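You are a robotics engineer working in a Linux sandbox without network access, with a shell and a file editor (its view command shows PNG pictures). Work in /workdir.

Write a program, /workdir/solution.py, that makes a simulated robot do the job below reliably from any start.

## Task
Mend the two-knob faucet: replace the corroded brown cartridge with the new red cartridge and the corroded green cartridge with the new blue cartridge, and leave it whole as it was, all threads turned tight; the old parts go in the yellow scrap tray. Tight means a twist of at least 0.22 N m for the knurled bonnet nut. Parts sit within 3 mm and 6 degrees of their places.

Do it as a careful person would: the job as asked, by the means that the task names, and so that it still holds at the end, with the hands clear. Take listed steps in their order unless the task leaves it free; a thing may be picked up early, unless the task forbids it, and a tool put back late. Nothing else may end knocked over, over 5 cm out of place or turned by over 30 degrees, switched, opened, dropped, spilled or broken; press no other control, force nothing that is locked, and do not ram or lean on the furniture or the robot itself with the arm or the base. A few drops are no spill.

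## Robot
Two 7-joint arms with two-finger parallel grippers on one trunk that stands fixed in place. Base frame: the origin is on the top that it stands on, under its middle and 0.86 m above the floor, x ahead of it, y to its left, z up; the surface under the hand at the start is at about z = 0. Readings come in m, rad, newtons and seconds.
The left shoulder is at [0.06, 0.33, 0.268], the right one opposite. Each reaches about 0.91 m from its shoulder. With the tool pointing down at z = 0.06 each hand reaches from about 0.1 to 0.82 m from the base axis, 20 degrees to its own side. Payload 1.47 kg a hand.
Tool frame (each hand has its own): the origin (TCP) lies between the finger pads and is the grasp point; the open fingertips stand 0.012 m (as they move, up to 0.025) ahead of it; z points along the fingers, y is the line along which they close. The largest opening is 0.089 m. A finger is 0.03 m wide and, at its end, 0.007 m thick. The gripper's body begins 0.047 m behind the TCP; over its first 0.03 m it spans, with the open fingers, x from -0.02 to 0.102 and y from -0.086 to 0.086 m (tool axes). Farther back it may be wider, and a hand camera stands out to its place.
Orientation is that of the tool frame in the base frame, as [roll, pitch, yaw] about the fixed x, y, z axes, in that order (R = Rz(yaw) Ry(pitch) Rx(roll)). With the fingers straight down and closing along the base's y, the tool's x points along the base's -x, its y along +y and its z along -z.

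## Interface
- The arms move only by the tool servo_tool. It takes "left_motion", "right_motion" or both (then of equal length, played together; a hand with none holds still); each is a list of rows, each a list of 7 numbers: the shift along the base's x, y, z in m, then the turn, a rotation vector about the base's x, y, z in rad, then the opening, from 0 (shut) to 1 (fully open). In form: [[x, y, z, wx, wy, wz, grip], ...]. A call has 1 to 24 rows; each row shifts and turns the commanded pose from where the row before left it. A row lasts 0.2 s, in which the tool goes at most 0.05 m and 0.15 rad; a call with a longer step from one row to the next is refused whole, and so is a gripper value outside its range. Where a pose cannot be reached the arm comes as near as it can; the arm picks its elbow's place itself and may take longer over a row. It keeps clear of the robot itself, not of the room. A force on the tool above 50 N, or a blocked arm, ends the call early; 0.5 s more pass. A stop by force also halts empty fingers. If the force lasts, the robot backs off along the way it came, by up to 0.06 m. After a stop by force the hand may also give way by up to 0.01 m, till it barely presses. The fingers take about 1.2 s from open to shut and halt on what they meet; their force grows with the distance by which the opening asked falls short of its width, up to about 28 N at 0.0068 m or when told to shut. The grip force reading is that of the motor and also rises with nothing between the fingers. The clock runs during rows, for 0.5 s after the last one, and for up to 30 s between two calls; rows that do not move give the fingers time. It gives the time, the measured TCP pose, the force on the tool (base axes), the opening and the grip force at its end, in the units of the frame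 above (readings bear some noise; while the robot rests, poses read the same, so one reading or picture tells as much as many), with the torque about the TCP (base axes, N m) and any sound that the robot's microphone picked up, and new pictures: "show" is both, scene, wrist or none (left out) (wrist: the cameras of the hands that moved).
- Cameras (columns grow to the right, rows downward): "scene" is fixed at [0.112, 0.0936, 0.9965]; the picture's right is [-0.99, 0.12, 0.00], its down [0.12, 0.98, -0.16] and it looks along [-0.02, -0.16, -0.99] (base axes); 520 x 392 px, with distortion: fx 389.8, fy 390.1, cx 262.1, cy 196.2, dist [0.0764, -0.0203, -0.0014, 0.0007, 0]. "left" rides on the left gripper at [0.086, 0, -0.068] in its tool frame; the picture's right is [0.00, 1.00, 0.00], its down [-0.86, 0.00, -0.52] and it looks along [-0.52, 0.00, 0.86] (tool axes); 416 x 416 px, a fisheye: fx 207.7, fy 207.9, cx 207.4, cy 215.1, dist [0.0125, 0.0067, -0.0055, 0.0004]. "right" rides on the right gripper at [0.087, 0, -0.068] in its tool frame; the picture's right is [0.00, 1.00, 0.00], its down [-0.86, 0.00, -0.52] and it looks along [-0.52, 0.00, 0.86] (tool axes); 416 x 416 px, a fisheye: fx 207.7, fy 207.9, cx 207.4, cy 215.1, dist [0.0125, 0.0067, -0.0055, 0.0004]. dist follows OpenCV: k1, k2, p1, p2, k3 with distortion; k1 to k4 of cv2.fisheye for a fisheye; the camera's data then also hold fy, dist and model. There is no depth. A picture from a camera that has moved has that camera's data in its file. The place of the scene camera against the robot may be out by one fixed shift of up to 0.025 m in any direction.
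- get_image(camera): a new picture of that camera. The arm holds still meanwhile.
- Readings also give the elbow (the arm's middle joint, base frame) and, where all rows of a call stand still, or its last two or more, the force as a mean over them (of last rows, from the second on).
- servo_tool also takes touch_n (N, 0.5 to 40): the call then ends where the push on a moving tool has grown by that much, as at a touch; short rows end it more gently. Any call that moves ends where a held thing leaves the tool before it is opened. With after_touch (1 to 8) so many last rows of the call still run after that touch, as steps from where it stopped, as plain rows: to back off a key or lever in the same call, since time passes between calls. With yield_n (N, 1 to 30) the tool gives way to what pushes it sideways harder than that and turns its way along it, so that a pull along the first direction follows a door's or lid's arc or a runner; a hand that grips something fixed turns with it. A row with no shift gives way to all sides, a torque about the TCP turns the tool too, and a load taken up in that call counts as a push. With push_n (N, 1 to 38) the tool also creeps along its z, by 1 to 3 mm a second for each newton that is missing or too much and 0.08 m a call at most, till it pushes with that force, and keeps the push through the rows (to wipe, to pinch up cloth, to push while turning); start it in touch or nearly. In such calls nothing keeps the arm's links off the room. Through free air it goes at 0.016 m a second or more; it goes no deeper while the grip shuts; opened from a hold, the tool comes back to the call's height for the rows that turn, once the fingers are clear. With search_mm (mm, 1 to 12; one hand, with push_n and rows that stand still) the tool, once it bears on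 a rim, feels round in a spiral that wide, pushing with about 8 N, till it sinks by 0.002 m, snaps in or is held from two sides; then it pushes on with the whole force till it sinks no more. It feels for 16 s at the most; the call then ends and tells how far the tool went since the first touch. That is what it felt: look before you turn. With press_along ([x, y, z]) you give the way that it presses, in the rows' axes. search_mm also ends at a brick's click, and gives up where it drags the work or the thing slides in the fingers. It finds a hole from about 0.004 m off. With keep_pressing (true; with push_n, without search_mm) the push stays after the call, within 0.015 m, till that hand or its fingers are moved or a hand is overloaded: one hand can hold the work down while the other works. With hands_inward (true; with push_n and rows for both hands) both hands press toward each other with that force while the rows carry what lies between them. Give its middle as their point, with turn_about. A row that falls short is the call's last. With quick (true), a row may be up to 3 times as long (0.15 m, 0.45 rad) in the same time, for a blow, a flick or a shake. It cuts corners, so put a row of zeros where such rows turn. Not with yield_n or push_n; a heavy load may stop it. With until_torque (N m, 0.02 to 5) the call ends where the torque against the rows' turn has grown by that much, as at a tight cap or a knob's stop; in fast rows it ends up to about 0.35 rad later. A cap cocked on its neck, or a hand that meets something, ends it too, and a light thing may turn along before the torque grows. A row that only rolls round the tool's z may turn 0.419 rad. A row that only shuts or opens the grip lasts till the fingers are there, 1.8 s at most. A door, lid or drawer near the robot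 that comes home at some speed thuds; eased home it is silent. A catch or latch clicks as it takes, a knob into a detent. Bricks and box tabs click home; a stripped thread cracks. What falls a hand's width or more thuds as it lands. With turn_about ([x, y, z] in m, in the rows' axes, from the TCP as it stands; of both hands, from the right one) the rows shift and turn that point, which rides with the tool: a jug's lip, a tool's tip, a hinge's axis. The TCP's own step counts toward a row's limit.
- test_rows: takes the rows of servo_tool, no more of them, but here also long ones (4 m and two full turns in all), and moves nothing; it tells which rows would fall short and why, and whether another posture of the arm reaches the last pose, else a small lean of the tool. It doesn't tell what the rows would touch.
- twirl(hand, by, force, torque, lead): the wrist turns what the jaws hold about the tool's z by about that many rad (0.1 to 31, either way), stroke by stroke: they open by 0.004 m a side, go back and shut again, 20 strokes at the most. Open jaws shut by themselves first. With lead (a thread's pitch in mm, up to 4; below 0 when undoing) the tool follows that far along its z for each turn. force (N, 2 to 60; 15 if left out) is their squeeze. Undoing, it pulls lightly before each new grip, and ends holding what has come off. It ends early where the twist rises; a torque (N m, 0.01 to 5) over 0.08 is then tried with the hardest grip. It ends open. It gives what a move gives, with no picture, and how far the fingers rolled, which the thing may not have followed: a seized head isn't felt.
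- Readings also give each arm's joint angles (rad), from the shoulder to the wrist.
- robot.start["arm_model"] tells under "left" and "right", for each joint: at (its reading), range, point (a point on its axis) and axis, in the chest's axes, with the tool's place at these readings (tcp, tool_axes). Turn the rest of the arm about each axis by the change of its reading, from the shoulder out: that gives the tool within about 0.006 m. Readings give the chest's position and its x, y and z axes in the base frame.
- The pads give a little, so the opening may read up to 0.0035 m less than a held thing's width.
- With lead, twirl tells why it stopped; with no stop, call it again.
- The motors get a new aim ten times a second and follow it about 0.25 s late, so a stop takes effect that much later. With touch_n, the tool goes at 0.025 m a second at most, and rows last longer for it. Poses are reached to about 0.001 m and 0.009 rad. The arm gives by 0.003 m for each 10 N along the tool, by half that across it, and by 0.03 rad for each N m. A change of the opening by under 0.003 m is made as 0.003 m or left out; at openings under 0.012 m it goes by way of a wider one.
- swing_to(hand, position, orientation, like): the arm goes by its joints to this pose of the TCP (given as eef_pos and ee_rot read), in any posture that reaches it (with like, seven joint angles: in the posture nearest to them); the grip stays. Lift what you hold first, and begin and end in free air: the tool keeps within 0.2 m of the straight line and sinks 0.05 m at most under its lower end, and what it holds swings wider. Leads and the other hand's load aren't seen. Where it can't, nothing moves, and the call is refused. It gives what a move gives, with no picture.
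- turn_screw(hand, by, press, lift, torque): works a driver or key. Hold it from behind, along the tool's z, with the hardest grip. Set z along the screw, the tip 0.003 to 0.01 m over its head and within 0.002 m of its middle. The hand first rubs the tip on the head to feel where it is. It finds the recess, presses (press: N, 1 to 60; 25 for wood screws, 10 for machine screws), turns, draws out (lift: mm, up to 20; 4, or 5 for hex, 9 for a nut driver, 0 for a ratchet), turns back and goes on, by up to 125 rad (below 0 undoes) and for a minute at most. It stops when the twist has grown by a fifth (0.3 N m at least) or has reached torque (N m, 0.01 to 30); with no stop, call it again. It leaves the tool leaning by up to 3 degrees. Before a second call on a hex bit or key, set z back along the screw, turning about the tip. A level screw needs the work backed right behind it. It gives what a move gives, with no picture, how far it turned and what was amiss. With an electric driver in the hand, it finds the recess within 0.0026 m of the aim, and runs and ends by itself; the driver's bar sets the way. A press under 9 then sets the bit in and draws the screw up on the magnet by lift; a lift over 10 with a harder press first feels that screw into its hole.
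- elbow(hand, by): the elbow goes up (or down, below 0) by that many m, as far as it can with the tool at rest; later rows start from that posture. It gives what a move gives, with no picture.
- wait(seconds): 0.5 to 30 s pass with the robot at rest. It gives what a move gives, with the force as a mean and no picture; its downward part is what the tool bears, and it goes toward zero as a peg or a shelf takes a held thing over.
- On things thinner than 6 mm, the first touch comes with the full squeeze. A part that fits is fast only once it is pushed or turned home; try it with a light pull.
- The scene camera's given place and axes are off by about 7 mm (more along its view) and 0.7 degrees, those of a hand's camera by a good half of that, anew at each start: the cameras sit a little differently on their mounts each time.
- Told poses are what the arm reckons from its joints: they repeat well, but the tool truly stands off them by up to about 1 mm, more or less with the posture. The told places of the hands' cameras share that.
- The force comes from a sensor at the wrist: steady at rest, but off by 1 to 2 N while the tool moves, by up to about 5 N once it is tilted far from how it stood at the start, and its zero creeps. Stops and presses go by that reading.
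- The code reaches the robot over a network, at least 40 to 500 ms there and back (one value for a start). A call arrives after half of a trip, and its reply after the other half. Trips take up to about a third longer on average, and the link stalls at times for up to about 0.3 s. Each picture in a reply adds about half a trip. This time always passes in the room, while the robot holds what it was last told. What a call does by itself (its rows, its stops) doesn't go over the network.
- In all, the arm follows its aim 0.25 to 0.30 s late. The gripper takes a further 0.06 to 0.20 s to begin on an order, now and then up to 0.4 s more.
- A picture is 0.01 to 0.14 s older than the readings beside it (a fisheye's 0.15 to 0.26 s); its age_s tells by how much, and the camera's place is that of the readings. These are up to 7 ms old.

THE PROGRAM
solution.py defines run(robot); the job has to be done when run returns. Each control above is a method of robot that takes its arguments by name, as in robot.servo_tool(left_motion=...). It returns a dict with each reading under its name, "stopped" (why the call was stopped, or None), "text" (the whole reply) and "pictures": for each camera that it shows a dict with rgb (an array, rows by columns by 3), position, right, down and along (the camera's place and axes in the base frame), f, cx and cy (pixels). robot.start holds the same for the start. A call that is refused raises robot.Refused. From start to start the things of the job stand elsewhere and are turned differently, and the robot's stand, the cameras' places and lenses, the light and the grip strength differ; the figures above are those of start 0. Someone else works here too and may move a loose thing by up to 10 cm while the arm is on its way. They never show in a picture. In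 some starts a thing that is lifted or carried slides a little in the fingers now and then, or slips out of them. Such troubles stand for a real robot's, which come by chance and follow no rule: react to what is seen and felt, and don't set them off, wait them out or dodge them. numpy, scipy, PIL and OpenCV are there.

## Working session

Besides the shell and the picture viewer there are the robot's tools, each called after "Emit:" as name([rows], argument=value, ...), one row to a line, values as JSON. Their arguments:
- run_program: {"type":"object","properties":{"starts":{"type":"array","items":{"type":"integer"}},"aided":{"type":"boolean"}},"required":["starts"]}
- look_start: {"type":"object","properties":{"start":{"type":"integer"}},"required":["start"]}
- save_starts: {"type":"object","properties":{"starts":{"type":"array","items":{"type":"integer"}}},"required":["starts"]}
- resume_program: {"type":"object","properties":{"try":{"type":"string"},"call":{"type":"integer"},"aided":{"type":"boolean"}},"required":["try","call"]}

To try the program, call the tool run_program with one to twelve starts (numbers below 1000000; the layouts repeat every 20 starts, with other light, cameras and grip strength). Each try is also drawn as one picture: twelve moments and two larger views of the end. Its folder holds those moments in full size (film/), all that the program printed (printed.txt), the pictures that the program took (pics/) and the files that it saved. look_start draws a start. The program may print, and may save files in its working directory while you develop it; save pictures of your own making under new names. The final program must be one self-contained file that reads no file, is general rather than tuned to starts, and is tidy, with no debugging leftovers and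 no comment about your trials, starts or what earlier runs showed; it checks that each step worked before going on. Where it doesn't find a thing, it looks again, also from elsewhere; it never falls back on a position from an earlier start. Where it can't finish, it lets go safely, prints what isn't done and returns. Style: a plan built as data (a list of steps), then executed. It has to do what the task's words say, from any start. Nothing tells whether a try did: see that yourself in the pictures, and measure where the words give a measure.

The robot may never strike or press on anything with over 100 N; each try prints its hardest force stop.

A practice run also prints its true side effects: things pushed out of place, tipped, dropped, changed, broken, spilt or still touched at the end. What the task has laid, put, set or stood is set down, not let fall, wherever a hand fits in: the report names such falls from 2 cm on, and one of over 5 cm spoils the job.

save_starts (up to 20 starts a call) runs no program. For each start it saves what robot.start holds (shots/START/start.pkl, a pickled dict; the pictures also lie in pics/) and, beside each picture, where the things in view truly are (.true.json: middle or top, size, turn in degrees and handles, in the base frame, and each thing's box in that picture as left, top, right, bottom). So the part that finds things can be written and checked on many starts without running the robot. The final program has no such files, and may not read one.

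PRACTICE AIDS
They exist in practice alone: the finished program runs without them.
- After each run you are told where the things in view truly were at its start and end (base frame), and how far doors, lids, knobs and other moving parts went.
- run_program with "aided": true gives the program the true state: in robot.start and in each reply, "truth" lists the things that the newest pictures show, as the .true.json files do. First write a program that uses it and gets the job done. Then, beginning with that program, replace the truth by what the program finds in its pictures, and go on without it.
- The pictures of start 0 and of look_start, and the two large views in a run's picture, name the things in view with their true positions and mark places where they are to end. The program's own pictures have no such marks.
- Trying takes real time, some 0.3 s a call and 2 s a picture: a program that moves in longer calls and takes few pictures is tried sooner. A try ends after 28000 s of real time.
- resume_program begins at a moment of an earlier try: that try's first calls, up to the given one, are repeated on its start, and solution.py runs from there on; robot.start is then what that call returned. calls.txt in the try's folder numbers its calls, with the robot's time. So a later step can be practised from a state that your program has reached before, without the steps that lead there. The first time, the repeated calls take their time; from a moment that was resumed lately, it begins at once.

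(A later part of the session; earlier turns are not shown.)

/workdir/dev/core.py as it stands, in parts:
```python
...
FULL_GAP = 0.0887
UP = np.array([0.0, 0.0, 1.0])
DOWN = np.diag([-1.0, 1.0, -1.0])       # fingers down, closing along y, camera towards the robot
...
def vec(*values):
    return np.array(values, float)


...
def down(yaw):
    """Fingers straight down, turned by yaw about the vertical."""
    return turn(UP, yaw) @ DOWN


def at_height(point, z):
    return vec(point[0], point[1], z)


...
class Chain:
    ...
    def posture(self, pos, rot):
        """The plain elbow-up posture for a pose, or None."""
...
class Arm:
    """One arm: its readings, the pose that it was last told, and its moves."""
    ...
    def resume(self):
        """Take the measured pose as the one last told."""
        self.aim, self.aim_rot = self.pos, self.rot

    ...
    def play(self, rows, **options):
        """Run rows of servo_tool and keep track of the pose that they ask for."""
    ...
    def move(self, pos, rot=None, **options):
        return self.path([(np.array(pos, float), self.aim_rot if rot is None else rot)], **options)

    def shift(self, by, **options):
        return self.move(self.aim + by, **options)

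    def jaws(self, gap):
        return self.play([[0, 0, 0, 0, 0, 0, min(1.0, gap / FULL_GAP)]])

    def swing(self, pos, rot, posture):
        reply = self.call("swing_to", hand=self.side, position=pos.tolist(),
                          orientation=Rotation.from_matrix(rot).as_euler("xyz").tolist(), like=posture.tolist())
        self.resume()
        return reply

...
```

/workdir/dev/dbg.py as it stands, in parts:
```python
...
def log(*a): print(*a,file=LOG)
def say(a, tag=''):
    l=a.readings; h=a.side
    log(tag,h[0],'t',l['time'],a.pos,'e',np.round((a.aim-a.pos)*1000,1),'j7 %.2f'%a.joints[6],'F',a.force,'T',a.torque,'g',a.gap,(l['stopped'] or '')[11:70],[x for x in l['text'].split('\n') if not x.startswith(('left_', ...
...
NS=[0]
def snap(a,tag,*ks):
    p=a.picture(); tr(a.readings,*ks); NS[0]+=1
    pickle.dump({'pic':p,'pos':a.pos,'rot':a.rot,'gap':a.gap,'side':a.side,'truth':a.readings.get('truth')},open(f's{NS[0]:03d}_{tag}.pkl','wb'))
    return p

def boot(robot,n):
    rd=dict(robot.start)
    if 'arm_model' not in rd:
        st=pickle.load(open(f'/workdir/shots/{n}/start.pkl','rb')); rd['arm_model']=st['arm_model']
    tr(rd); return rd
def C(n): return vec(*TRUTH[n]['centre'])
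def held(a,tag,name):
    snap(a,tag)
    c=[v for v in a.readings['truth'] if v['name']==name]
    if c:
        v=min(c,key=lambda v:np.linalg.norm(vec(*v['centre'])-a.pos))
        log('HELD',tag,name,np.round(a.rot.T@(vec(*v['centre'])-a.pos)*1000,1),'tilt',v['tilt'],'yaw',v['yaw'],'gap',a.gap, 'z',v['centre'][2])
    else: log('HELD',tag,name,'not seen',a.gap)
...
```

```bash
cd /workdir; tail -9 runs/010_start15/calls.txt; grep -E "^ pushyield" runs/010_start15/log.txt | cut -c1-30
cat > dev/exp9.py <<'EOF'
def settle(a,p,r=None,n=2):
    r=a.aim_rot if r is None else r
    a.move(p,r)
    for i in range(n):
        e=p-a.pos
        if np.linalg.norm(e[:2])<0.0005: break
        a.play([[*(0.7*e),0,0,0,a.opening]])
def roll_to(a,j7):
    n=math.ceil(abs(j7-a.joints[6])/0.41)
    ax=-UP if a.side=='right' else UP
    a.play([[0,0,0,*(ax*(j7-a.joints[6])/n),a.opening]]*n)
def job(robot):
    rd=boot(robot,15)
    a=Arm(robot,rd,'right'); a.opening=0
    a.jaws(0.035); a.move(at_height(a.aim,0.15),DOWN); a.jaws(0); snap(a,'x','new red','body')
    B=vec(0.3360,0.0210,0)
    a.move(at_height(B,0.145),DOWN); a.shift(vec(0,0,-0.02),touch_n=3); say(a,'stem top')
    a.move(at_height(B,0.16),DOWN,gap=0.055)
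    N=vec(0.236,-0.098,0)
    a.move(at_height(N,0.16)); a.move(at_height(N,0.08)); snap(a,'nut','nut')
    settle(a,at_height(N,0.038)); a.jaws(0); say(a,'nut grip'); held(a,'grip','knurled bonnet nut')
    a.move(at_height(a.aim,0.15)); roll_to(a,-2.8); a.move(at_height(B,0.15))
    r=a.aim_rot
    for off in [(0,0),(1.5,0),(0,-2.5),(-2,2),(0,0)]:
        log('====',off)
        settle(a,at_height(B+vec(*off,0)/1000,0.135),r); say(a,'over'); held(a,'over','knurled bonnet nut')
        a.shift(vec(0,0,-0.045),touch_n=2.5); say(a,'touch')
        for i in range(3):
            if a.pos[2]<0.097: break
            a.play([[0]*7]*3,push_n=8,search_mm=3); say(a,'search')
        held(a,'on','knurled bonnet nut')
        if off!=(0,0) or NS[0]<7:
            a.shift(vec(0,0,0.04),step=0.004,yield_n=1.5); say(a,'up')
    done=False; tot=0
    for i in range(8):
        for j in range(4):
            fast=tot<14
            try:
                a.play([[0,0,0,0,0,-0.35,0]]*4 if fast else [[0,0,0,0,0,-0.1,0]]*14,until_torque=0.15,push_n=3,**({'yield_n':2} if i==1 else {}))
            except robot.Refused as e:
                log('refused',e); a.play([[0,0,0,0,0,-0.14,0]]*10,until_torque=0.15,push_n=3)
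            say(a,'  screw %.1f'%tot); tot+=1.4
            if rd['stopped']: done=True; break
        if done: break
        a.jaws(0.05); z=a.pos[2]; snap(a,'screwing','nut'); roll_to(a,-2.8); a.move(at_height(B,z),r); a.jaws(0); say(a,'regrip')
    a.jaws(0.05); z=a.pos[2]; roll_to(a,-2.8); a.move(at_height(B,z),r); a.jaws(0); say(a,'regrip')
    for j in range(45):
        a.play([[0,0,0,0,0,-0.05,0]]); log('  tighten %.3f'%a.joints[6],a.torque,a.force,[x for x in rd['text'].split('\n') if 'heard' in x]); 
        if j%5==0: snap(a,'t','nut')
        if 'crack' in rd['text']: break
    a.jaws(0.05); a.move(at_height(a.aim,0.18)); snap(a,'tight','nut','body')
EOF
cat dev/core.py dev/dbg.py dev/exp9.py > solution.py
```

```text
253 340.4 s servo_tool
254 342.7 s servo_tool
255 344.9 s servo_tool
256 345.1 s get_image
257 347.0 s servo_tool
258 348.7 s servo_tool
259 350.2 s servo_tool
260 351.7 s servo_tool
261 353.4 s servo_tool
 pushyield r t 342.7 [0.3372 0
 pushyield r t 344.9 [0.3372 0
```

Emit:
resume_program(try="010_start15", call=256, aided=true)

```text
start 15: the program ran to its end; ended at 533 s after 139 calls; force stops 0; side effects: none; picture: runs/011_start15/film.png
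truly, at the start (base frame, m): new red cartridge middle [0.265, -0.215, 0.042], turned 146.0 degrees; new blue cartridge middle [0.227, -0.163, 0.042], turned 18.0 degrees; chrome spout cover middle [0.301, -0.03, 0.096], turned -90.0 degrees; red faucet knob middle [0.335, 0.021, 0.106], turned -90.0 degrees; blue faucet knob middle [0.335, -0.081, 0.106], turned -90.0 degrees; scrap top [0.345, 0.178, 0.016], turned -90.0 degrees; faucet body middle [0.335, -0.03, 0.045], turned -90.0 degrees; brush washer key middle [0.46, -0.17, 0.038], slid to -0.0 (shut 0.0, open 0.003); shaker start key middle [0.46, 0.015, 0.035], slid to -0.0 (shut 0.0, open 0.003); shaker cradle middle [0.505, -0.002, 0.049], turned to -0.0 degrees (shut 0.0, open 8.0); yellow scrap tray middle [0.345, 0.178, 0.023], turned -90.0 degrees; rechargeable battery middle [0.536, -0.046, 0.058], turned 0.0 degrees; brush washer middle [0.513, -0.19, 0.073], turned -90.0 degrees; polish shaker middle [0.498, -0.01, 0.03], turned -90.0 degrees; faucet repair board middle [0.295, -0.03, 0.02], turned -90.0 degrees; charger switch middle [0.515, 0.19, 0.027], turned to -0.0 degrees (shut 0.0, open 50.0)
truly, at the end (base frame, m): new red cartridge middle [0.337, 0.021, 0.082], turned 148.0 degrees; new blue cartridge middle [0.228, -0.163, 0.042], turned 18.0 degrees; chrome spout cover middle [0.315, -0.399, 0.052], turned -90.0 degrees; knurled bonnet nut middle [0.336, 0.021, 0.075], turned -13.0 degrees; knurled bonnet nut middle [0.335, -0.081, 0.075], turned -91.0 degrees; red faucet knob middle [0.236, 0.06, 0.028], turned -90.0 degrees; blue faucet knob middle [0.116, -0.004, 0.016], turned 70.0 degrees; corroded brown cartridge middle [0.365, 0.163, 0.046], turned -91.0 degrees; corroded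 green cartridge middle [0.335, -0.081, 0.082], turned -90.0 degrees; scrap top [0.346, 0.178, 0.016], turned -90.0 degrees; faucet body middle [0.336, -0.03, 0.045], turned -91.0 degrees; faucet repair board middle [0.296, -0.03, 0.02], turned -90.0 degrees; shaker start key middle [0.46, 0.015, 0.035], slid to -0.0 (shut 0.0, open 0.003); shaker cradle middle [0.505, -0.002, 0.049], turned to -0.0 degrees (shut 0.0, open 8.0); yellow scrap tray middle [0.346, 0.178, 0.023], turned -90.0 degrees; polish shaker middle [0.498, -0.01, 0.03], turned -90.0 degrees
truly, parts that move: brush washer key slides from 0 (shut) to 3 (open) mm: -0 at the start, -0 to -0 on the way, -0 at the end; shaker start key slides from 0 (shut) to 3 (open) mm: -0 at the start, -0 to -0 on the way, -0 at the end; shaker cradle turns from 0 (shut) to 8 (open) degrees: -0 at the start, -0 to -0 on the way, -0 at the end; charger switch turns from 0 (shut) to 50 (open) degrees: -0 at the start, -0 to -0 on the way, -0 at the end; nail lamp timer key slides from 0 (shut) to 3 (open) mm: -0 at the start, -0 to -0 on the way, -0 at the end
```

```bash
cd /workdir; cat > dev/lg.sh <<'EOF'
#!/bin/bash
cut -c1-${W:-230} "$1" | sed -e 's/ \([rl]\) t \([0-9]*\)[.0-9]* / \1\2 /; s/  */ /g; s/e \[0. 0. 0.\] //; s/row [0-9]* ([a-z]* hand): //; s/the force on the tool changed.*/TOUCH/; s/\[ /[/g; s/ \]/]/g'
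EOF
chmod +x dev/lg.sh; dev/lg.sh runs/011_start15/log.txt | grep -v "0.081, 0.075\]"
```

```text
 new red cartridge [0.337, 0.022, 0.082] 149.0 1 [0.052, 0.112]
 faucet body [0.336, -0.03, 0.045] -90.0 0 [0.014, 0.076]
stem top r351 [0.3335 0.0177 0.1362] j7 -2.22 F [0. -0.3 1.] T [0.04 0. 0.] g 0.0 TOUCH
 knurled bonnet nut [0.236, -0.098, 0.021] -22.0 0 [0.012, 0.029]
nut grip r359 [0.2356 -0.098 0.0381] e [0.8 0.6 -0.] j7 -2.32 F [-0.3 -0.4 0.3] T [0.06 0.02 0.01] g 0.0375 
HELD grip knurled bonnet nut [-0.5 0. 17.1] tilt 0 yaw -22.0 gap 0.0375 z 0.021
==== (0, 0)
over r366 [0.3362 0.0213 0.135] e [0. 0.7 -0.3] j7 -2.64 F [0. -0.4 -0.2] T [0.05 0.01 0.] g 0.0375 
HELD over knurled bonnet nut [0.2 -0.2 17.] tilt 0 yaw 2.0 gap 0.0375 z 0.118
touch r368 [0.3365 0.0211 0.0962] j7 -2.62 F [-0.3 -0.8 0.8] T [0.12 0. -0.01] g 0.0375 TOUCH
HELD on knurled bonnet nut [0.4 0.1 17.2] tilt 0 yaw 2.0 gap 0.0375 z 0.079
up r371 [0.3362 0.0216 0.1366] j7 -2.64 F [-0.2 -0.3 -0.2] T [0.05 -0.01 -0.01] g 0.0375 
==== (1.5, 0)
over r372 [0.3373 0.0212 0.135] e [0.2 -0.2 0.] j7 -2.64 F [-0.1 -0.2 -0.1] T [0.02 -0.01 0.] g 0.0375 
HELD over knurled bonnet nut [0.3 -0. 17.] tilt 1 yaw 2.0 gap 0.0375 z 0.118
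touch r375 [0.3372 0.0209 0.1011] j7 -2.62 F [-0.1 -0.3 -0.2] T [0.05 0. 0.02] g 0.0375 TOUCH
search r385 [0.3351 0.0208 0.0954] j7 -2.61 F [0.7 -0.7 0.8] T [0.04 0.03 0.01] g 0.0372 it sank and bears again, or is held fro ['the right tool went since the first touch: [-0.0025, -0.000
HELD on knurled bonnet nut [0.1 0.3 16.4] tilt 0 yaw 0.0 gap 0.0372 z 0.079
up r388 [0.3357 0.022 0.1353] j7 -2.64 F [0. -0.2 -0.4] T [0.02 0. -0.01] g 0.0372 
==== (0, -2.5)
over r389 [0.3363 0.0184 0.1351] e [-0.3 0.1 -0.1] j7 -2.64 F [-0.2 -0.3 -0.2] T [0.05 -0.02 -0.01] g 0.0372 
HELD over knurled bonnet nut [0.5 -0.2 16.1] tilt 0 yaw 0.0 gap 0.0372 z 0.119
touch r392 [0.3363 0.0183 0.1051] j7 -2.62 F [-0.4 -0.6 0.6] T [0.06 0. 0.01] g 0.0372 TOUCH
search r399 [0.335 0.0206 0.0953] j7 -2.62 F [0.2 0.7 1.1] T [0.04 0.02 0.] g 0.0372 it sank and bears again, or is held fro ['the right tool went since the first touch: [-0.0018, 0.0014, -
HELD on knurled bonnet nut [-0.2 0.3 16.3] tilt 0 yaw -3.0 gap 0.0372 z 0.079
up r402 [0.3359 0.0217 0.1349] j7 -2.64 F [-0.2 0.1 -0.5] T [-0.01 0. -0.01] g 0.0372 
==== (-2, 2)
over r404 [0.334 0.0226 0.1351] e [-0.1 -0. -0.4] j7 -2.64 F [-0.1 -0.4 -0.3] T [0.05 -0.01 0.] g 0.0372 
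HELD over knurled bonnet nut [-0.2 0.3 16.1] tilt 0 yaw -3.0 gap 0.0372 z 0.119
touch r406 [0.3344 0.0229 0.1047] j7 -2.62 F [-0.5 -0.5 1.] T [0.06 -0.01 0.] g 0.0372 TOUCH
search r415 [0.3349 0.0204 0.0956] j7 -2.62 F [0.3 0. 1.1] T [0.04 -0.02 0.] g 0.0369 it sank and bears again, or is held fro ['the right tool went since the first touch: [0.0002, -0.0028
HELD on knurled bonnet nut [-0.5 0.5 16.6] tilt 0 yaw -5.0 gap 0.0369 z 0.079
up r418 [0.3355 0.0218 0.1353] j7 -2.64 F [-0.2 -0.6 -0.2] T [0.08 -0.02 -0.01] g 0.0369 
==== (0, 0)
over r419 [0.3361 0.0214 0.1351] e [-0. -0. -0.4] j7 -2.63 F [0. -0.2 -0.2] T [0.03 0.03 -0.01] g 0.0369 
HELD over knurled bonnet nut [-1. 0.2 16.1] tilt 1 yaw -5.0 gap 0.0369 z 0.119
touch r422 [0.3363 0.0215 0.1007] j7 -2.61 F [-0.2 -0.4 0.4] T [0.05 -0.03 0.] g 0.0369 TOUCH
search r429 [0.3338 0.02 0.0951] j7 -2.60 F [0.4 0.2 0.6] T [0.01 -0.05 -0.01] g 0.0357 it sank and bears again, or is held fro ['the right tool went since the first touch: [-0.0028, -0.001
HELD on knurled bonnet nut [-1.3 0.5 16.1] tilt 0 yaw -13.0 gap 0.0357 z 0.079
 screw 0.0 r430 [0.3342 0.0215 0.0948] j7 -1.20 F [0.4 2.1 1.6] T [0. 0.06 0.04] g 0.0357 
 screw 1.4 r432 [0.3358 0.0212 0.0944] j7 0.16 F [2.6 2.5 2.6] T [-0.03 0.06 0.03] g 0.0357 
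 screw 2.8 r433 [0.3357 0.0197 0.0942] j7 1.54 F [3.8 1.7 1.7] T [-0.02 0.04 0.02] g 0.0357 
 screw 4.2 r435 [0.3342 0.0195 0.0937] j7 2.94 F [1.7 -0.4 0.2] T [0.11 0. 0.01] g 0.0357 
 knurled bonnet nut [0.335, 0.021, 0.078] 27.0 0 [0.069, 0.086]
regrip r443 [0.3357 0.0209 0.093] e [0.3 0.1 0.1] j7 -2.59 F [0.2 -3.2 1.] T [0.09 -0.04 0.04] g 0.036 
 screw 5.6 r445 [0.3354 0.0193 0.0927] j7 -1.21 F [-1.9 -3.3 1.8] T [0.06 -0.06 0.04] g 0.036 
 screw 7.0 r446 [0.3339 0.0197 0.0924] j7 0.19 F [-2.8 -1. 2.9] T [0.01 0. 0.02] g 0.036 
 screw 8.4 r448 [0.334 0.0209 0.0919] j7 1.58 F [-1.9 1.4 1.1] T [0.22 -0.04 0.04] g 0.036 
 screw 9.8 r449 [0.3351 0.0216 0.0915] j7 2.96 F [2. 1.3 0.9] T [0.04 -0.05 0.03] g 0.036 
 knurled bonnet nut [0.335, 0.021, 0.076] 65.0 0 [0.068, 0.085]
regrip r457 [0.3348 0.0203 0.0891] e [1.2 0.7 0.9] j7 -2.57 F [-0.1 -0.8 0.6] T [0.12 0. 0.03] g 0.0363 
 screw 11.2 r458 [0.3347 0.0203 0.0887] j7 -1.19 F [-0.8 -1.3 2.8] T [0.04 0. -0.01] g 0.0363 
 screw 12.6 r460 [0.335 0.0207 0.0883] j7 0.20 F [-0.7 -1.3 3.6] T [0.03 0.02 0.02] g 0.0363 
 screw 14.0 r463 [0.3352 0.0208 0.088] j7 1.58 F [-0.3 -0.1 0.6] T [0.11 0. 0.01] g 0.0363 
 screw 15.4 r467 [0.335 0.0204 0.0877] j7 2.95 F [-0.6 -1.3 3.] T [0.06 0.02 0.03] g 0.0363 
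 knurled bonnet nut [0.335, 0.021, 0.075] 104.0 0 [0.066, 0.084]
regrip r475 [0.3358 0.0209 0.0852] e [0.2 0.1 1.3] j7 -2.53 F [-0.3 -1.3 0.8] T [0.23 0.08 0.03] g 0.0369 
 screw 16.8 r479 [0.3356 0.0197 0.0847] j7 -1.17 F [-1.9 -3.1 1.9] T [0.11 -0.08 0.03] g 0.0369 
 screw 18.2 r481 [0.3357 0.0202 0.0846] j7 -0.82 F [-0.5 -0.4 0.8] T [0.11 -0.02 -0.12] g 0.0363 the torque grew by the amount asked; th 
regrip r486 [0.3362 0.0213 0.0849] e [-0.2 -0.3 -0.4] j7 -2.54 F [-1.3 1.4 0.4] T [0.07 -0.05 0.] g 0.0372 
 tighten -2.501 [0.01 -0.01 0.26] [1. 2.7 0.2] []
 knurled bonnet nut [0.336, 0.021, 0.075] -3.0 0 [0.066, 0.083]
 tighten -2.450 [0.08 -0.01 0.3] [0. -0.3 0.9] []
 tighten -2.402 [0.09 -0.03 0.31] [-0.1 -0.7 0.4] []
 tighten -2.354 [0.1 -0.01 0.31] [-0.3 -0.7 0.4] []
 tighten -2.313 [0.03 -0.06 0.5] [0.8 -0.8 0.2] []
 tighten -2.265 [0.03 -0.04 0.46] [0. -0.9 0.5] []
 knurled bonnet nut [0.336, 0.021, 0.075] -13.0 0 [0.066, 0.083]
 tighten -2.211 [0.03 -0.02 0.41] [0.2 -0.9 0.5] []
 tighten -2.157 [0.03 -0.01 0.34] [0. -0.8 0.3] []
 tighten -2.108 [0.06 -0.03 0.29] [-0.3 -0.7 0.4] []
 tighten -2.061 [0.05 -0.02 0.25] [-0.2 -0.4 0.4] []
 tighten -2.009 [0.07 -0.02 0.17] [-0.2 -0.7 0.4] []
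 knurled bonnet nut [0.336, 0.021, 0.075] -13.0 0 [0.066, 0.083]
 tighten -1.960 [0.11 -0.07 0.09] [-0.5 -1. 0.7] []
 tighten -1.920 [0.05 -0.05 0.44] [-0.2 -1.2 0.5] []
 tighten -1.878 [0.08 -0.08 0.76] [-0.7 -1.6 0.8] []
 tighten -1.827 [0.07 -0.04 0.67] [-0.3 -1.1 0.7] []
 tighten -1.778 [0.09 -0.04 0.59] [-0.4 -1.1 0.2] []
 knurled bonnet nut [0.336, 0.021, 0.075] -13.0 0 [0.066, 0.083]
 tighten -1.726 [0.07 -0.07 0.53] [-0.5 -0.7 0.3] []
 tighten -1.677 [0.1 -0.08 0.47] [-1.7 0.7 0.3] []
 tighten -1.628 [0.03 0.01 0.36] [0.7 -0.4 0.1] []
 tighten -1.580 [0.06 -0.03 0.38] [-0.5 0.1 0.4] []
 tighten -1.525 [0.11 -0.03 0.32] [-0.2 -0.2 0.3] []
 knurled bonnet nut [0.336, 0.021, 0.075] -13.0 0 [0.066, 0.083]
 tighten -1.484 [0.06 -0.07 0.28] [-0.4 0.1 0.2] []
 tighten -1.431 [0.06 -0.01 0.2] [0.1 0. 0.4] []
 tighten -1.381 [0.06 -0.02 0.1] [-0.1 0.2 0.3] []
 tighten -1.332 [0.07 -0.01 0.11] [0. 0.2 0.] []
 tighten -1.295 [0.02 -0.05 0.56] [-0.4 0.7 0.2] []
 knurled bonnet nut [0.336, 0.021, 0.075] -13.0 0 [0.066, 0.083]
 tighten -1.251 [0.04 -0.09 0.69] [0. 2.7 0.3] []
 tighten -1.203 [0.09 -0.06 0.61] [0.1 -0.2 0.5] []
 tighten -1.145 [0.08 -0.06 0.58] [0. -0.1 0.3] []
 tighten -1.100 [0.12 -0.03 0.51] [0. -0.1 0.3] []
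 tighten -1.049 [0.02 -0.04 0.47] [0.1 0.6 0.2] []
 knurled bonnet nut [0.336, 0.021, 0.075] -13.0 0 [0.066, 0.083]
 tighten -0.998 [0.02 -0.03 0.4] [1.7 1.9 0.2] []
 tighten -0.935 [0.1 -0.03 0.34] [-0.1 -0.5 0.3] []
 tighten -0.895 [0.12 0.01 0.29] [-1. 0.5 1.9] []
 tighten -0.845 [0.06 -0.06 0.24] [-0.6 -0.6 0.3] []
 tighten -0.799 [0.05 -0.05 0.2] [-0.5 -0.3 0.3] []
 knurled bonnet nut [0.336, 0.021, 0.075] -13.0 0 [0.066, 0.083]
 tighten -0.744 [0.02 -0.05 0.09] [-0.4 -0.2 0.7] []
 tighten -0.698 [0.06 -0.03 0.4] [0.2 -0.2 0.4] []
 tighten -0.660 [0.05 -0.03 0.73] [1.6 1.5 0.2] []
 tighten -0.609 [0.07 -0.05 0.69] [1.6 0.8 0.2] []
 tighten -0.559 [0.06 -0.04 0.58] [0.5 -0.1 0.6] []
 knurled bonnet nut [0.336, 0.021, 0.075] -13.0 0 [0.066, 0.083]
 tighten -0.511 [0.04 -0.02 0.56] [0.1 -0.1 0.5] []
 tighten -0.463 [0.09 -0.01 0.48] [0.2 -0.4 0.2] []
 tighten -0.408 [0.07 -0.04 0.44] [0.2 -0.4 0.4] []
 tighten -0.354 [0.04 -0.04 0.37] [0.3 -0.1 -0.1] []
 knurled bonnet nut [0.336, 0.021, 0.075] -13.0 0 [0.066, 0.083]
 faucet body [0.336, -0.03, 0.045] -91.0 0 [0.014, 0.076]
```

```bash
cd /workdir; tail -2 runs/011_start15/calls.txt
cat > dev/exp10.py <<'EOF'
def settle(a,p,r=None,n=2):
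    r=a.aim_rot if r is None else r
    a.move(p,r)
    for i in range(n):
        e=p-a.pos
        if np.linalg.norm(e[:2])<0.0005: break
        a.play([[*(0.7*e),0,0,0,a.opening]])
def job(robot):
    rd=boot(robot,15)
    a=Arm(robot,rd,'right'); a.opening=0.05/FULL_GAP
    G=vec(0.315+0.022,-0.399,0); name='chrome spout cover'
    p=at_height(G,0.2); a.swing(p,DOWN,a.chain.posture(p,DOWN)); snap(a,'c','cover')
    settle(a,at_height(G,0.091),DOWN); a.jaws(0); held(a,'grip',name)
    a.move(at_height(G,0.22)); B=vec(0.336-0.012,-0.03,0); a.move(at_height(B,0.22))
    for off in [(0,0,0),(1.5,0,0),(0,-2,0),(0,0,2),(-2,2,-2),(3,0,0),(0,0,0)]:
        log('====',off); r=down(math.radians(-0.7+off[2]))
        settle(a,at_height(B+vec(*off)/1000,0.21),r); held(a,'over',name)
        a.shift(vec(0,0,-0.08),touch_n=2.5); say(a,'touch')
        for i in range(3):
            if a.pos[2]<0.138: break
            a.play([[0]*7]*3,push_n=8,search_mm=3); say(a,'search')
        held(a,'on',name)
        if NS[0]<16:
            a.shift(vec(0,0,0.21-a.pos[2]),step=0.008); say(a,'up')
    a.jaws(0.045); a.move(at_height(a.aim,0.21),DOWN); snap(a,'covered','cover','body','new red')
    name='red faucet knob'; K=vec(0.236,0.06,0); r=down(-math.pi/2)
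    a.move(at_height(K,0.21),r,gap=0.056); a.move(at_height(K,0.1)); snap(a,'k','red f'); K=at_height(C(name),0)
    settle(a,at_height(K,0.0405)); a.jaws(0); held(a,'grip',name)
    a.move(at_height(K,0.17)); B=vec(0.336,0.021,0); a.move(at_height(vec(0.336,0.06,0),0.17)); 
    for off in [(2,0,0),(0,-2,0),(-2,2,0),(0,0,0)]:
        log('====',off)
        settle(a,at_height(B+vec(*off)/1000,0.146),r); held(a,'over',name)
        a.shift(vec(0,0,-0.035),touch_n=2.5); say(a,'touch')
        if a.pos[2]>0.128: a.play([[0]*7]*3,push_n=8,search_mm=3); say(a,'search')
        held(a,'on',name)
        if off!=(0,0,0): a.shift(vec(0,0,0.15-a.pos[2]),step=0.004,yield_n=1.5); say(a,'up')
    for i in range(3):
        a.play([[0]*7]*8,push_n=(15,28,36)[i],yield_n=1.5); say(a,'push')
    a.resume(); a.shift(vec(0,0,0.002)); say(a,'relax'); a.shift(vec(0,0,0.003)); say(a,'tug'); a.shift(vec(0,0,0.002)); say(a,'tug')
    a.jaws(0.056); a.move(at_height(a.aim,0.2)); snap(a,'done','red f','body','cover')
EOF
cat dev/core.py dev/dbg.py dev/exp10.py > solution.py
```

```text
394 532.4 s servo_tool
395 532.5 s get_image
```

Emit:
resume_program(try="011_start15", call=395, aided=true)

```text
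start 15: the program ran to its end; ended at 833 s after 84 calls; force stops 0; side effects: none; picture: runs/012_start15/film.png
truly, at the start (base frame, m): new red cartridge middle [0.265, -0.215, 0.042], turned 146.0 degrees; new blue cartridge middle [0.227, -0.163, 0.042], turned 18.0 degrees; chrome spout cover middle [0.301, -0.03, 0.096], turned -90.0 degrees; red faucet knob middle [0.335, 0.021, 0.106], turned -90.0 degrees; blue faucet knob middle [0.335, -0.081, 0.106], turned -90.0 degrees; scrap top [0.345, 0.178, 0.016], turned -90.0 degrees; faucet body middle [0.335, -0.03, 0.045], turned -90.0 degrees; brush washer key middle [0.46, -0.17, 0.038], slid to -0.0 (shut 0.0, open 0.003); shaker start key middle [0.46, 0.015, 0.035], slid to -0.0 (shut 0.0, open 0.003); shaker cradle middle [0.505, -0.002, 0.049], turned to -0.0 degrees (shut 0.0, open 8.0); yellow scrap tray middle [0.345, 0.178, 0.023], turned -90.0 degrees; rechargeable battery middle [0.536, -0.046, 0.058], turned 0.0 degrees; brush washer middle [0.513, -0.19, 0.073], turned -90.0 degrees; polish shaker middle [0.498, -0.01, 0.03], turned -90.0 degrees; faucet repair board middle [0.295, -0.03, 0.02], turned -90.0 degrees; charger switch middle [0.515, 0.19, 0.027], turned to -0.0 degrees (shut 0.0, open 50.0)
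truly, at the end (base frame, m): new red cartridge middle [0.336, 0.021, 0.082], turned 148.0 degrees; new blue cartridge middle [0.228, -0.163, 0.042], turned 18.0 degrees; chrome spout cover middle [0.296, -0.03, 0.093], turned -91.0 degrees; knurled bonnet nut middle [0.336, 0.021, 0.075], turned -13.0 degrees; knurled bonnet nut middle [0.335, -0.081, 0.075], turned -89.0 degrees; red faucet knob middle [0.236, 0.06, 0.028], turned -90.0 degrees; blue faucet knob middle [0.116, -0.004, 0.016], turned 70.0 degrees; corroded brown cartridge middle [0.365, 0.163, 0.046], turned -91.0 degrees; corroded green cartridge middle [0.335, -0.081, 0.082], turned -90.0 degrees; scrap top [0.346, 0.178, 0.016], turned -90.0 degrees; faucet body middle [0.336, -0.03, 0.045], turned -91.0 degrees; faucet repair board middle [0.296, -0.03, 0.02], turned -90.0 degrees; shaker start key middle [0.46, 0.015, 0.035], slid to -0.0 (shut 0.0, open 0.003); shaker cradle middle [0.505, -0.002, 0.049], turned to -0.0 degrees (shut 0.0, open 8.0); brush washer key middle [0.46, -0.17, 0.038], slid to -0.0 (shut 0.0, open 0.003); polish shaker middle [0.498, -0.01, 0.03], turned -90.0 degrees
truly, parts that move: brush washer key slides from 0 (shut) to 3 (open) mm: -0 at the start, -0 to -0 on the way, -0 at the end; shaker start key slides from 0 (shut) to 3 (open) mm: -0 at the start, -0 to -0 on the way, -0 at the end; shaker cradle turns from 0 (shut) to 8 (open) degrees: -0 at the start, -0 to -0 on the way, -0 at the end; charger switch turns from 0 (shut) to 50 (open) degrees: -0 at the start, -0 to -0 on the way, -0 at the end; nail lamp timer key slides from 0 (shut) to 3 (open) mm: -0 at the start, -0 to -0 on the way, -0 at the end
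Traceback (most recent call last):
  File "solution.py", line 225, in run
    try: job(robot)
         ~~~^^^^^^^
  File "solution.py", line 254, in job
    settle(a,at_height(K,0.0405)); a.jaws(0); held(a,'grip',name)
    ~~~~~~^^^^^^^^^^^^^^^^^^^^^^^
  File "solution.py", line 233, in settle
    a.play([[*(0.7*e),0,0,0,a.opening]])
    ~~~~~~^^^^^^^^^^^^^^^^^^^^^^^^^^^^^^
  File "solution.py", line 149, in play
    reply = self.call("servo_tool", **{self.side + "_motion": part.tolist()}, **options)
  File "solution.py", line 141, in call
    reply = getattr(self.robot, control)(**arguments)
Refused: row 1 steps farther than a row can; nothing moved
```

```bash
cd /workdir; dev/lg.sh runs/012_start15/log.txt | cut -c1-170
```

```text
 chrome spout cover [0.315, -0.399, 0.052] -90.0 0 [0.0, 0.104]
HELD grip chrome spout cover [21.7 0.4 39.7] tilt 0 yaw -90.0 gap 0.0207 z 0.052
==== (0, 0, 0)
HELD over chrome spout cover [21.6 0.5 40.] tilt 0 yaw -90.0 gap 0.0207 z 0.18
touch r549 [0.3248 -0.0494 0.1874] j7 3.06 F [-0.4 -0.2 -2.1] T [0.04 -0.06 0.] g 0.0207 ["right hand out of reach, approached as far as the arm can: row 1 (row 1: the ar
search r554 [0.3245 -0.0513 0.1655] j7 3.01 F [-0.2 -0.2 -1.8] T [0.08 0.04 0.01] g 0.0213 it sank and bears again, or is held fro ["right hand out of reach, approached a
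search r572 [0.3229 -0.0509 0.1649] j7 3.03 F [0.8 -3.1 6.] T [0.03 -0.27 -0.16] g 0.0213 ['the right tool went since the first touch: [-0.0019, 0.0001, -0.0007]']
search r589 [0.3253 -0.0545 0.1639] j7 2.97 F [0.7 0.5 5.2] T [0.26 -0.12 0.] g 0.0213 ['the right tool went since the first touch: [0.0023, -0.0033, -0.0009]']
HELD on chrome spout cover [21.4 2. 38.] tilt 7 yaw -87.0 gap 0.0213 z 0.126
up r591 [0.3242 -0.0553 0.2069] e [1.1 0.8 3.1] j7 3.00 F [-0.8 -0.4 -2.3] T [0.07 -0.11 -0.02] g 0.0213 
==== (1.5, 0, 0)
HELD over chrome spout cover [21.4 1.9 37.9] tilt 3 yaw -90.0 gap 0.0213 z 0.17
touch r594 [0.3246 -0.035 0.2017] j7 3.05 F [-0.5 -0.3 -2.3] T [0.07 -0.05 -0.01] g 0.0213 ["right hand out of reach, approached as far as the arm can: row 1 (row 1: the 
search r607 [0.3244 -0.0345 0.1888] j7 3.05 F [-0.5 -0.3 -2.2] T [0.05 -0.07 -0.01] g 0.0213 ["right hand out of reach, approached as far as the arm can: row 1, 3 (row 1:
search r620 [0.3244 -0.0345 0.1888] j7 3.05 F [-0.3 -0.6 -2.] T [0.09 -0.05 0.] g 0.0213 ["right hand out of reach, approached as far as the arm can: row 1, 2, 3 (row 1: 
search r632 [0.3244 -0.0345 0.1888] j7 3.05 F [-0.6 -0.4 -2.1] T [0.07 -0.08 0.] g 0.0213 ["right hand out of reach, approached as far as the arm can: row 1, 2, 3 (row 1:
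HELD on chrome spout cover [21.4 1.3 37.8] tilt 3 yaw -90.0 gap 0.0213 z 0.151
up r634 [0.3241 -0.0349 0.2099] e [0.3 0.4 0.1] j7 3.06 F [-0.5 -0.5 -2.1] T [0.08 -0.06 0.] g 0.0213 
==== (0, -2, 0)
HELD over chrome spout cover [21.7 1.5 38.3] tilt 3 yaw -90.0 gap 0.0213 z 0.172
touch r638 [0.3238 -0.0337 0.1977] j7 3.06 F [-0.5 -0.4 -2.5] T [0.07 -0.08 0.] g 0.0213 ["right hand out of reach, approached as far as the arm can: row 1 (row 1: the ar
search r651 [0.3242 -0.0335 0.1961] j7 3.05 F [-0.5 -0.2 -2.] T [0.03 -0.08 0.] g 0.0213 ["right hand out of reach, approached as far as the arm can: row 1, 2, 3 (row 1: 
search r663 [0.3242 -0.0335 0.1961] j7 3.05 F [-0.6 -0.1 -1.9] T [0.01 -0.1 0.] g 0.0213 ["right hand out of reach, approached as far as the arm can: row 1, 2, 3 (row 1: 
search r676 [0.3242 -0.0335 0.1961] j7 3.05 F [-0.7 -0.3 -2.] T [0.05 -0.1 0.01] g 0.0207 ["right hand out of reach, approached as far as the arm can: row 1, 2, 3 (row 1:
HELD on chrome spout cover [21.2 1.3 38.1] tilt 3 yaw -90.0 gap 0.0207 z 0.158
up r677 [0.3247 -0.0339 0.2095] e [-0.5 0.4 0.5] j7 3.06 F [-0.4 -0.2 -2.3] T [0.04 -0.05 -0.01] g 0.0207 
==== (0, 0, 2)
HELD over chrome spout cover [21.9 1.1 37.8] tilt 3 yaw -90.0 gap 0.0207 z 0.172
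touch r681 [0.3239 -0.0333 0.1977] j7 3.05 F [-0.4 -0.2 -2.7] T [0.04 -0.06 0.01] g 0.0207 ["right hand out of reach, approached as far as the arm can: row 1 (row 1: the 
search r694 [0.3242 -0.0331 0.1917] j7 3.05 F [-0.2 -0.3 -1.8] T [0.03 -0.02 0.01] g 0.0207 ["right hand out of reach, approached as far as the arm can: row 1, 2, 3 (row 
search r707 [0.3242 -0.0331 0.1917] j7 3.05 F [-0.1 -0.5 -1.9] T [0.07 0. 0.01] g 0.0207 ["right hand out of reach, approached as far as the arm can: row 1, 2, 3 (row 1: 
search r719 [0.3242 -0.0331 0.1917] j7 3.05 F [-0.1 -0.5 -1.9] T [0.07 0. 0.01] g 0.0207 ["right hand out of reach, approached as far as the arm can: row 1, 2, 3 (row 1: 
HELD on chrome spout cover [21.2 1.9 37.7] tilt 3 yaw -90.0 gap 0.0207 z 0.154
up r721 [0.3241 -0.0331 0.2096] e [0.1 0. 0.4] j7 3.06 F [-0.1 -0.2 -2.7] T [0.05 -0.01 0.] g 0.0207 
==== (-2, 2, -2)
HELD over chrome spout cover [22.1 1.9 37.8] tilt 3 yaw -90.0 gap 0.0207 z 0.172
touch r725 [0.3242 -0.0332 0.1962] j7 3.05 F [-0.4 -0.5 -1.9] T [0.08 -0.05 0.] g 0.0207 ["right hand out of reach, approached as far as the arm can: row 1 (row 1: the ar
search r726 [0.324 -0.033 0.1917] j7 3.05 F [-0.3 -0.2 -2.1] T [0.04 -0.03 0.01] g 0.0207 the arm was blocked (arm near the robot ["right hand out of reach, approached as
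search r727 [0.3238 -0.0329 0.1919] j7 3.05 F [-0.4 -0.4 -2.2] T [0.07 -0.06 0.] g 0.0207 the arm was blocked (arm near the robot ["right hand out of reach, approached as
search r740 [0.3238 -0.0327 0.1883] j7 3.06 F [-0.2 -0.1 -2.3] T [0.03 -0.03 -0.01] g 0.0207 ["right hand out of reach, approached as far as the arm can: row 2, 3 (row 2:
HELD on chrome spout cover [20.8 1.5 38.3] tilt 3 yaw -90.0 gap 0.0207 z 0.15
up r742 [0.3238 -0.033 0.2106] e [0. 0.3 -0.6] j7 3.06 F [-0.3 -0.2 -2.3] T [0.03 -0.04 0.] g 0.0207 
==== (3, 0, 0)
HELD over chrome spout cover [20.9 1.8 38.4] tilt 3 yaw -90.0 gap 0.0207 z 0.172
touch r745 [0.3238 -0.033 0.2054] j7 3.06 F [-0.2 -0.2 -2.1] T [0.04 -0.03 0.] g 0.0207 ["right hand out of reach, approached as far as the arm can: row 1 (row 1: the arm
search r758 [0.3242 -0.0332 0.1987] j7 3.06 F [-0.2 -0.2 -1.9] T [0.03 -0.02 0.01] g 0.0207 ["right hand out of reach, approached as far as the arm can: row 1, 3 (row 1: 
search r771 [0.3242 -0.0332 0.1987] j7 3.06 F [-0.3 0. -1.9] T [0.01 -0.03 0.01] g 0.0207 ["right hand out of reach, approached as far as the arm can: row 1, 2, 3 (row 1:
search r783 [0.3242 -0.0332 0.1987] j7 3.06 F [-0.6 -0.1 -2.] T [0.02 -0.08 0.01] g 0.0207 ["right hand out of reach, approached as far as the arm can: row 1, 2, 3 (row 1
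HELD on chrome spout cover [21.2 2. 37.7] tilt 3 yaw -90.0 gap 0.0207 z 0.161
up r785 [0.3239 -0.0331 0.2105] e [0.3 -0.1 -0.5] j7 3.06 F [-0.1 -0.5 -2.] T [0.08 -0.01 0.01] g 0.0207 
==== (0, 0, 0)
HELD over chrome spout cover [21. 1.8 38.3] tilt 3 yaw -90.0 gap 0.0207 z 0.172
touch r788 [0.3242 -0.0327 0.205] j7 3.06 F [-0.2 -0.4 -2.] T [0.09 -0.04 0.] g 0.0207 ["right hand out of reach, approached as far as the arm can: row 1 (row 1: the arm 
search r801 [0.3245 -0.0328 0.1983] j7 3.06 F [-0.1 -0.3 -2.1] T [0.05 -0.02 0.] g 0.0207 ["right hand out of reach, approached as far as the arm can: row 1, 3 (row 1: th
search r814 [0.3245 -0.0328 0.1983] j7 3.06 F [-0.2 -0.6 -2.2] T [0.09 -0.04 0.01] g 0.0207 ["right hand out of reach, approached as far as the arm can: row 1, 2, 3 (row 
search r826 [0.3245 -0.0328 0.1983] j7 3.06 F [0. -0.5 -2.1] T [0.08 -0.01 0.01] g 0.0207 ["right hand out of reach, approached as far as the arm can: row 1, 2, 3 (row 1:
HELD on chrome spout cover [21.5 1.6 38.3] tilt 3 yaw -90.0 gap 0.0207 z 0.16
 new red cartridge [0.336, 0.021, 0.082] 148.0 1 [0.052, 0.112]
 chrome spout cover [0.296, -0.03, 0.093] -91.0 15 [0.026, 0.159]
 faucet body [0.336, -0.03, 0.045] -91.0 0 [0.014, 0.076]
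 red faucet knob [0.236, 0.06, 0.028] -90.0 0 [0.012, 0.044]
```

```bash
cd /workdir; sed -i 's/p=at_height(G,0.2); a.swing(p,DOWN,a.chain.posture(p,DOWN));/a.move(vec(0.3,0.02,0.22)); a.move(vec(0.3,0.0,0.22),DOWN); say(a); a.move(at_height(G,0.2),DOWN); log(a.joints);/' dev/exp10.py; sed -i 's/a.move(at_height(K,0.21),r,gap=0.056);/a.swing(at_height(K,0.23),r,a.chain.posture(at_height(K,0.23),r)); log(a.joints); a.move(at_height(K,0.21),r,gap=0.056);/' dev/exp10.py; sed -i 's/^def job(robot):/def job(robot):\n    global T0/' dev/exp10.py
python3 - <<'EOF'
s=open('/workdir/dev/exp10.py').read()
s=s.replace("a.move(vec(0.3,0.02,0.22)); a.move(vec(0.3,0.0,0.22),DOWN);","p=vec(0.3,0,0.24); a.swing(p,DOWN,a.chain.posture(p,DOWN)); log(a.joints);")
open('/workdir/dev/exp10.py','w').write(s)
EOF
cat dev/core.py dev/dbg.py dev/exp10.py > solution.py
```

```text
(no output)
```

Emit:
resume_program(try="011_start15", call=395, aided=true)

```text
start 15: the program ran to its end; ended at 743 s after 107 calls; force stops 0; side effects: none; picture: runs/013_start15/film.png
truly, at the start (base frame, m): new red cartridge middle [0.265, -0.215, 0.042], turned 146.0 degrees; new blue cartridge middle [0.227, -0.163, 0.042], turned 18.0 degrees; chrome spout cover middle [0.301, -0.03, 0.096], turned -90.0 degrees; red faucet knob middle [0.335, 0.021, 0.106], turned -90.0 degrees; blue faucet knob middle [0.335, -0.081, 0.106], turned -90.0 degrees; scrap top [0.345, 0.178, 0.016], turned -90.0 degrees; faucet body middle [0.335, -0.03, 0.045], turned -90.0 degrees; brush washer key middle [0.46, -0.17, 0.038], slid to -0.0 (shut 0.0, open 0.003); shaker start key middle [0.46, 0.015, 0.035], slid to -0.0 (shut 0.0, open 0.003); shaker cradle middle [0.505, -0.002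, 0.049], turned to -0.0 degrees (shut 0.0, open 8.0); yellow scrap tray middle [0.345, 0.178, 0.023], turned -90.0 degrees; rechargeable battery middle [0.536, -0.046, 0.058], turned 0.0 degrees; brush washer middle [0.513, -0.19, 0.073], turned -90.0 degrees; polish shaker middle [0.498, -0.01, 0.03], turned -90.0 degrees; faucet repair board middle [0.295, -0.03, 0.02], turned -90.0 degrees; charger switch middle [0.515, 0.19, 0.027], turned to -0.0 degrees (shut 0.0, open 50.0)
truly, at the end (base frame, m): new red cartridge middle [0.337, 0.021, 0.082], turned 149.0 degrees; new blue cartridge middle [0.228, -0.163, 0.042], turned 18.0 degrees; chrome spout cover middle [0.303, -0.03, 0.096], turned -90.0 degrees; knurled bonnet nut middle [0.336, 0.021, 0.075], turned -12.0 degrees; knurled bonnet nut middle [0.336, -0.081, 0.075], turned -90.0 degrees; red faucet knob middle [0.336, 0.021, 0.106], turned -90.0 degrees; blue faucet knob middle [0.116, -0.004, 0.016], turned 70.0 degrees; corroded brown cartridge middle [0.365, 0.163, 0.046], turned -91.0 degrees; corroded green cartridge middle [0.336, -0.082, 0.082], turned -89.0 degrees; scrap top [0.346, 0.178, 0.016], turned -90.0 degrees; faucet body middle [0.336, -0.03, 0.045], turned -90.0 degrees; faucet repair board middle [0.296, -0.03, 0.02], turned -90.0 degrees; shaker start key middle [0.46, 0.015, 0.035], slid to -0.0 (shut 0.0, open 0.003); shaker cradle middle [0.505, -0.002, 0.049], turned to -0.0 degrees (shut 0.0, open 8.0); yellow scrap tray middle [0.346, 0.178, 0.023], turned -90.0 degrees; polish shaker middle [0.498, -0.01, 0.03], turned -90.0 degrees
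truly, parts that move: brush washer key slides from 0 (shut) to 3 (open) mm: -0 at the start, -0 to -0 on the way, -0 at the end; shaker start key slides from 0 (shut) to 3 (open) mm: -0 at the start, -0 to -0 on the way, -0 at the end; shaker cradle turns from 0 (shut) to 8 (open) degrees: -0 at the start, -0 to -0 on the way, -0 at the end; charger switch turns from 0 (shut) to 50 (open) degrees: -0 at the start, -0 to -0 on the way, -0 at the end; nail lamp timer key slides from 0 (shut) to 3 (open) mm: -0 at the start, -0 to -0 on the way, -0 at the end
```

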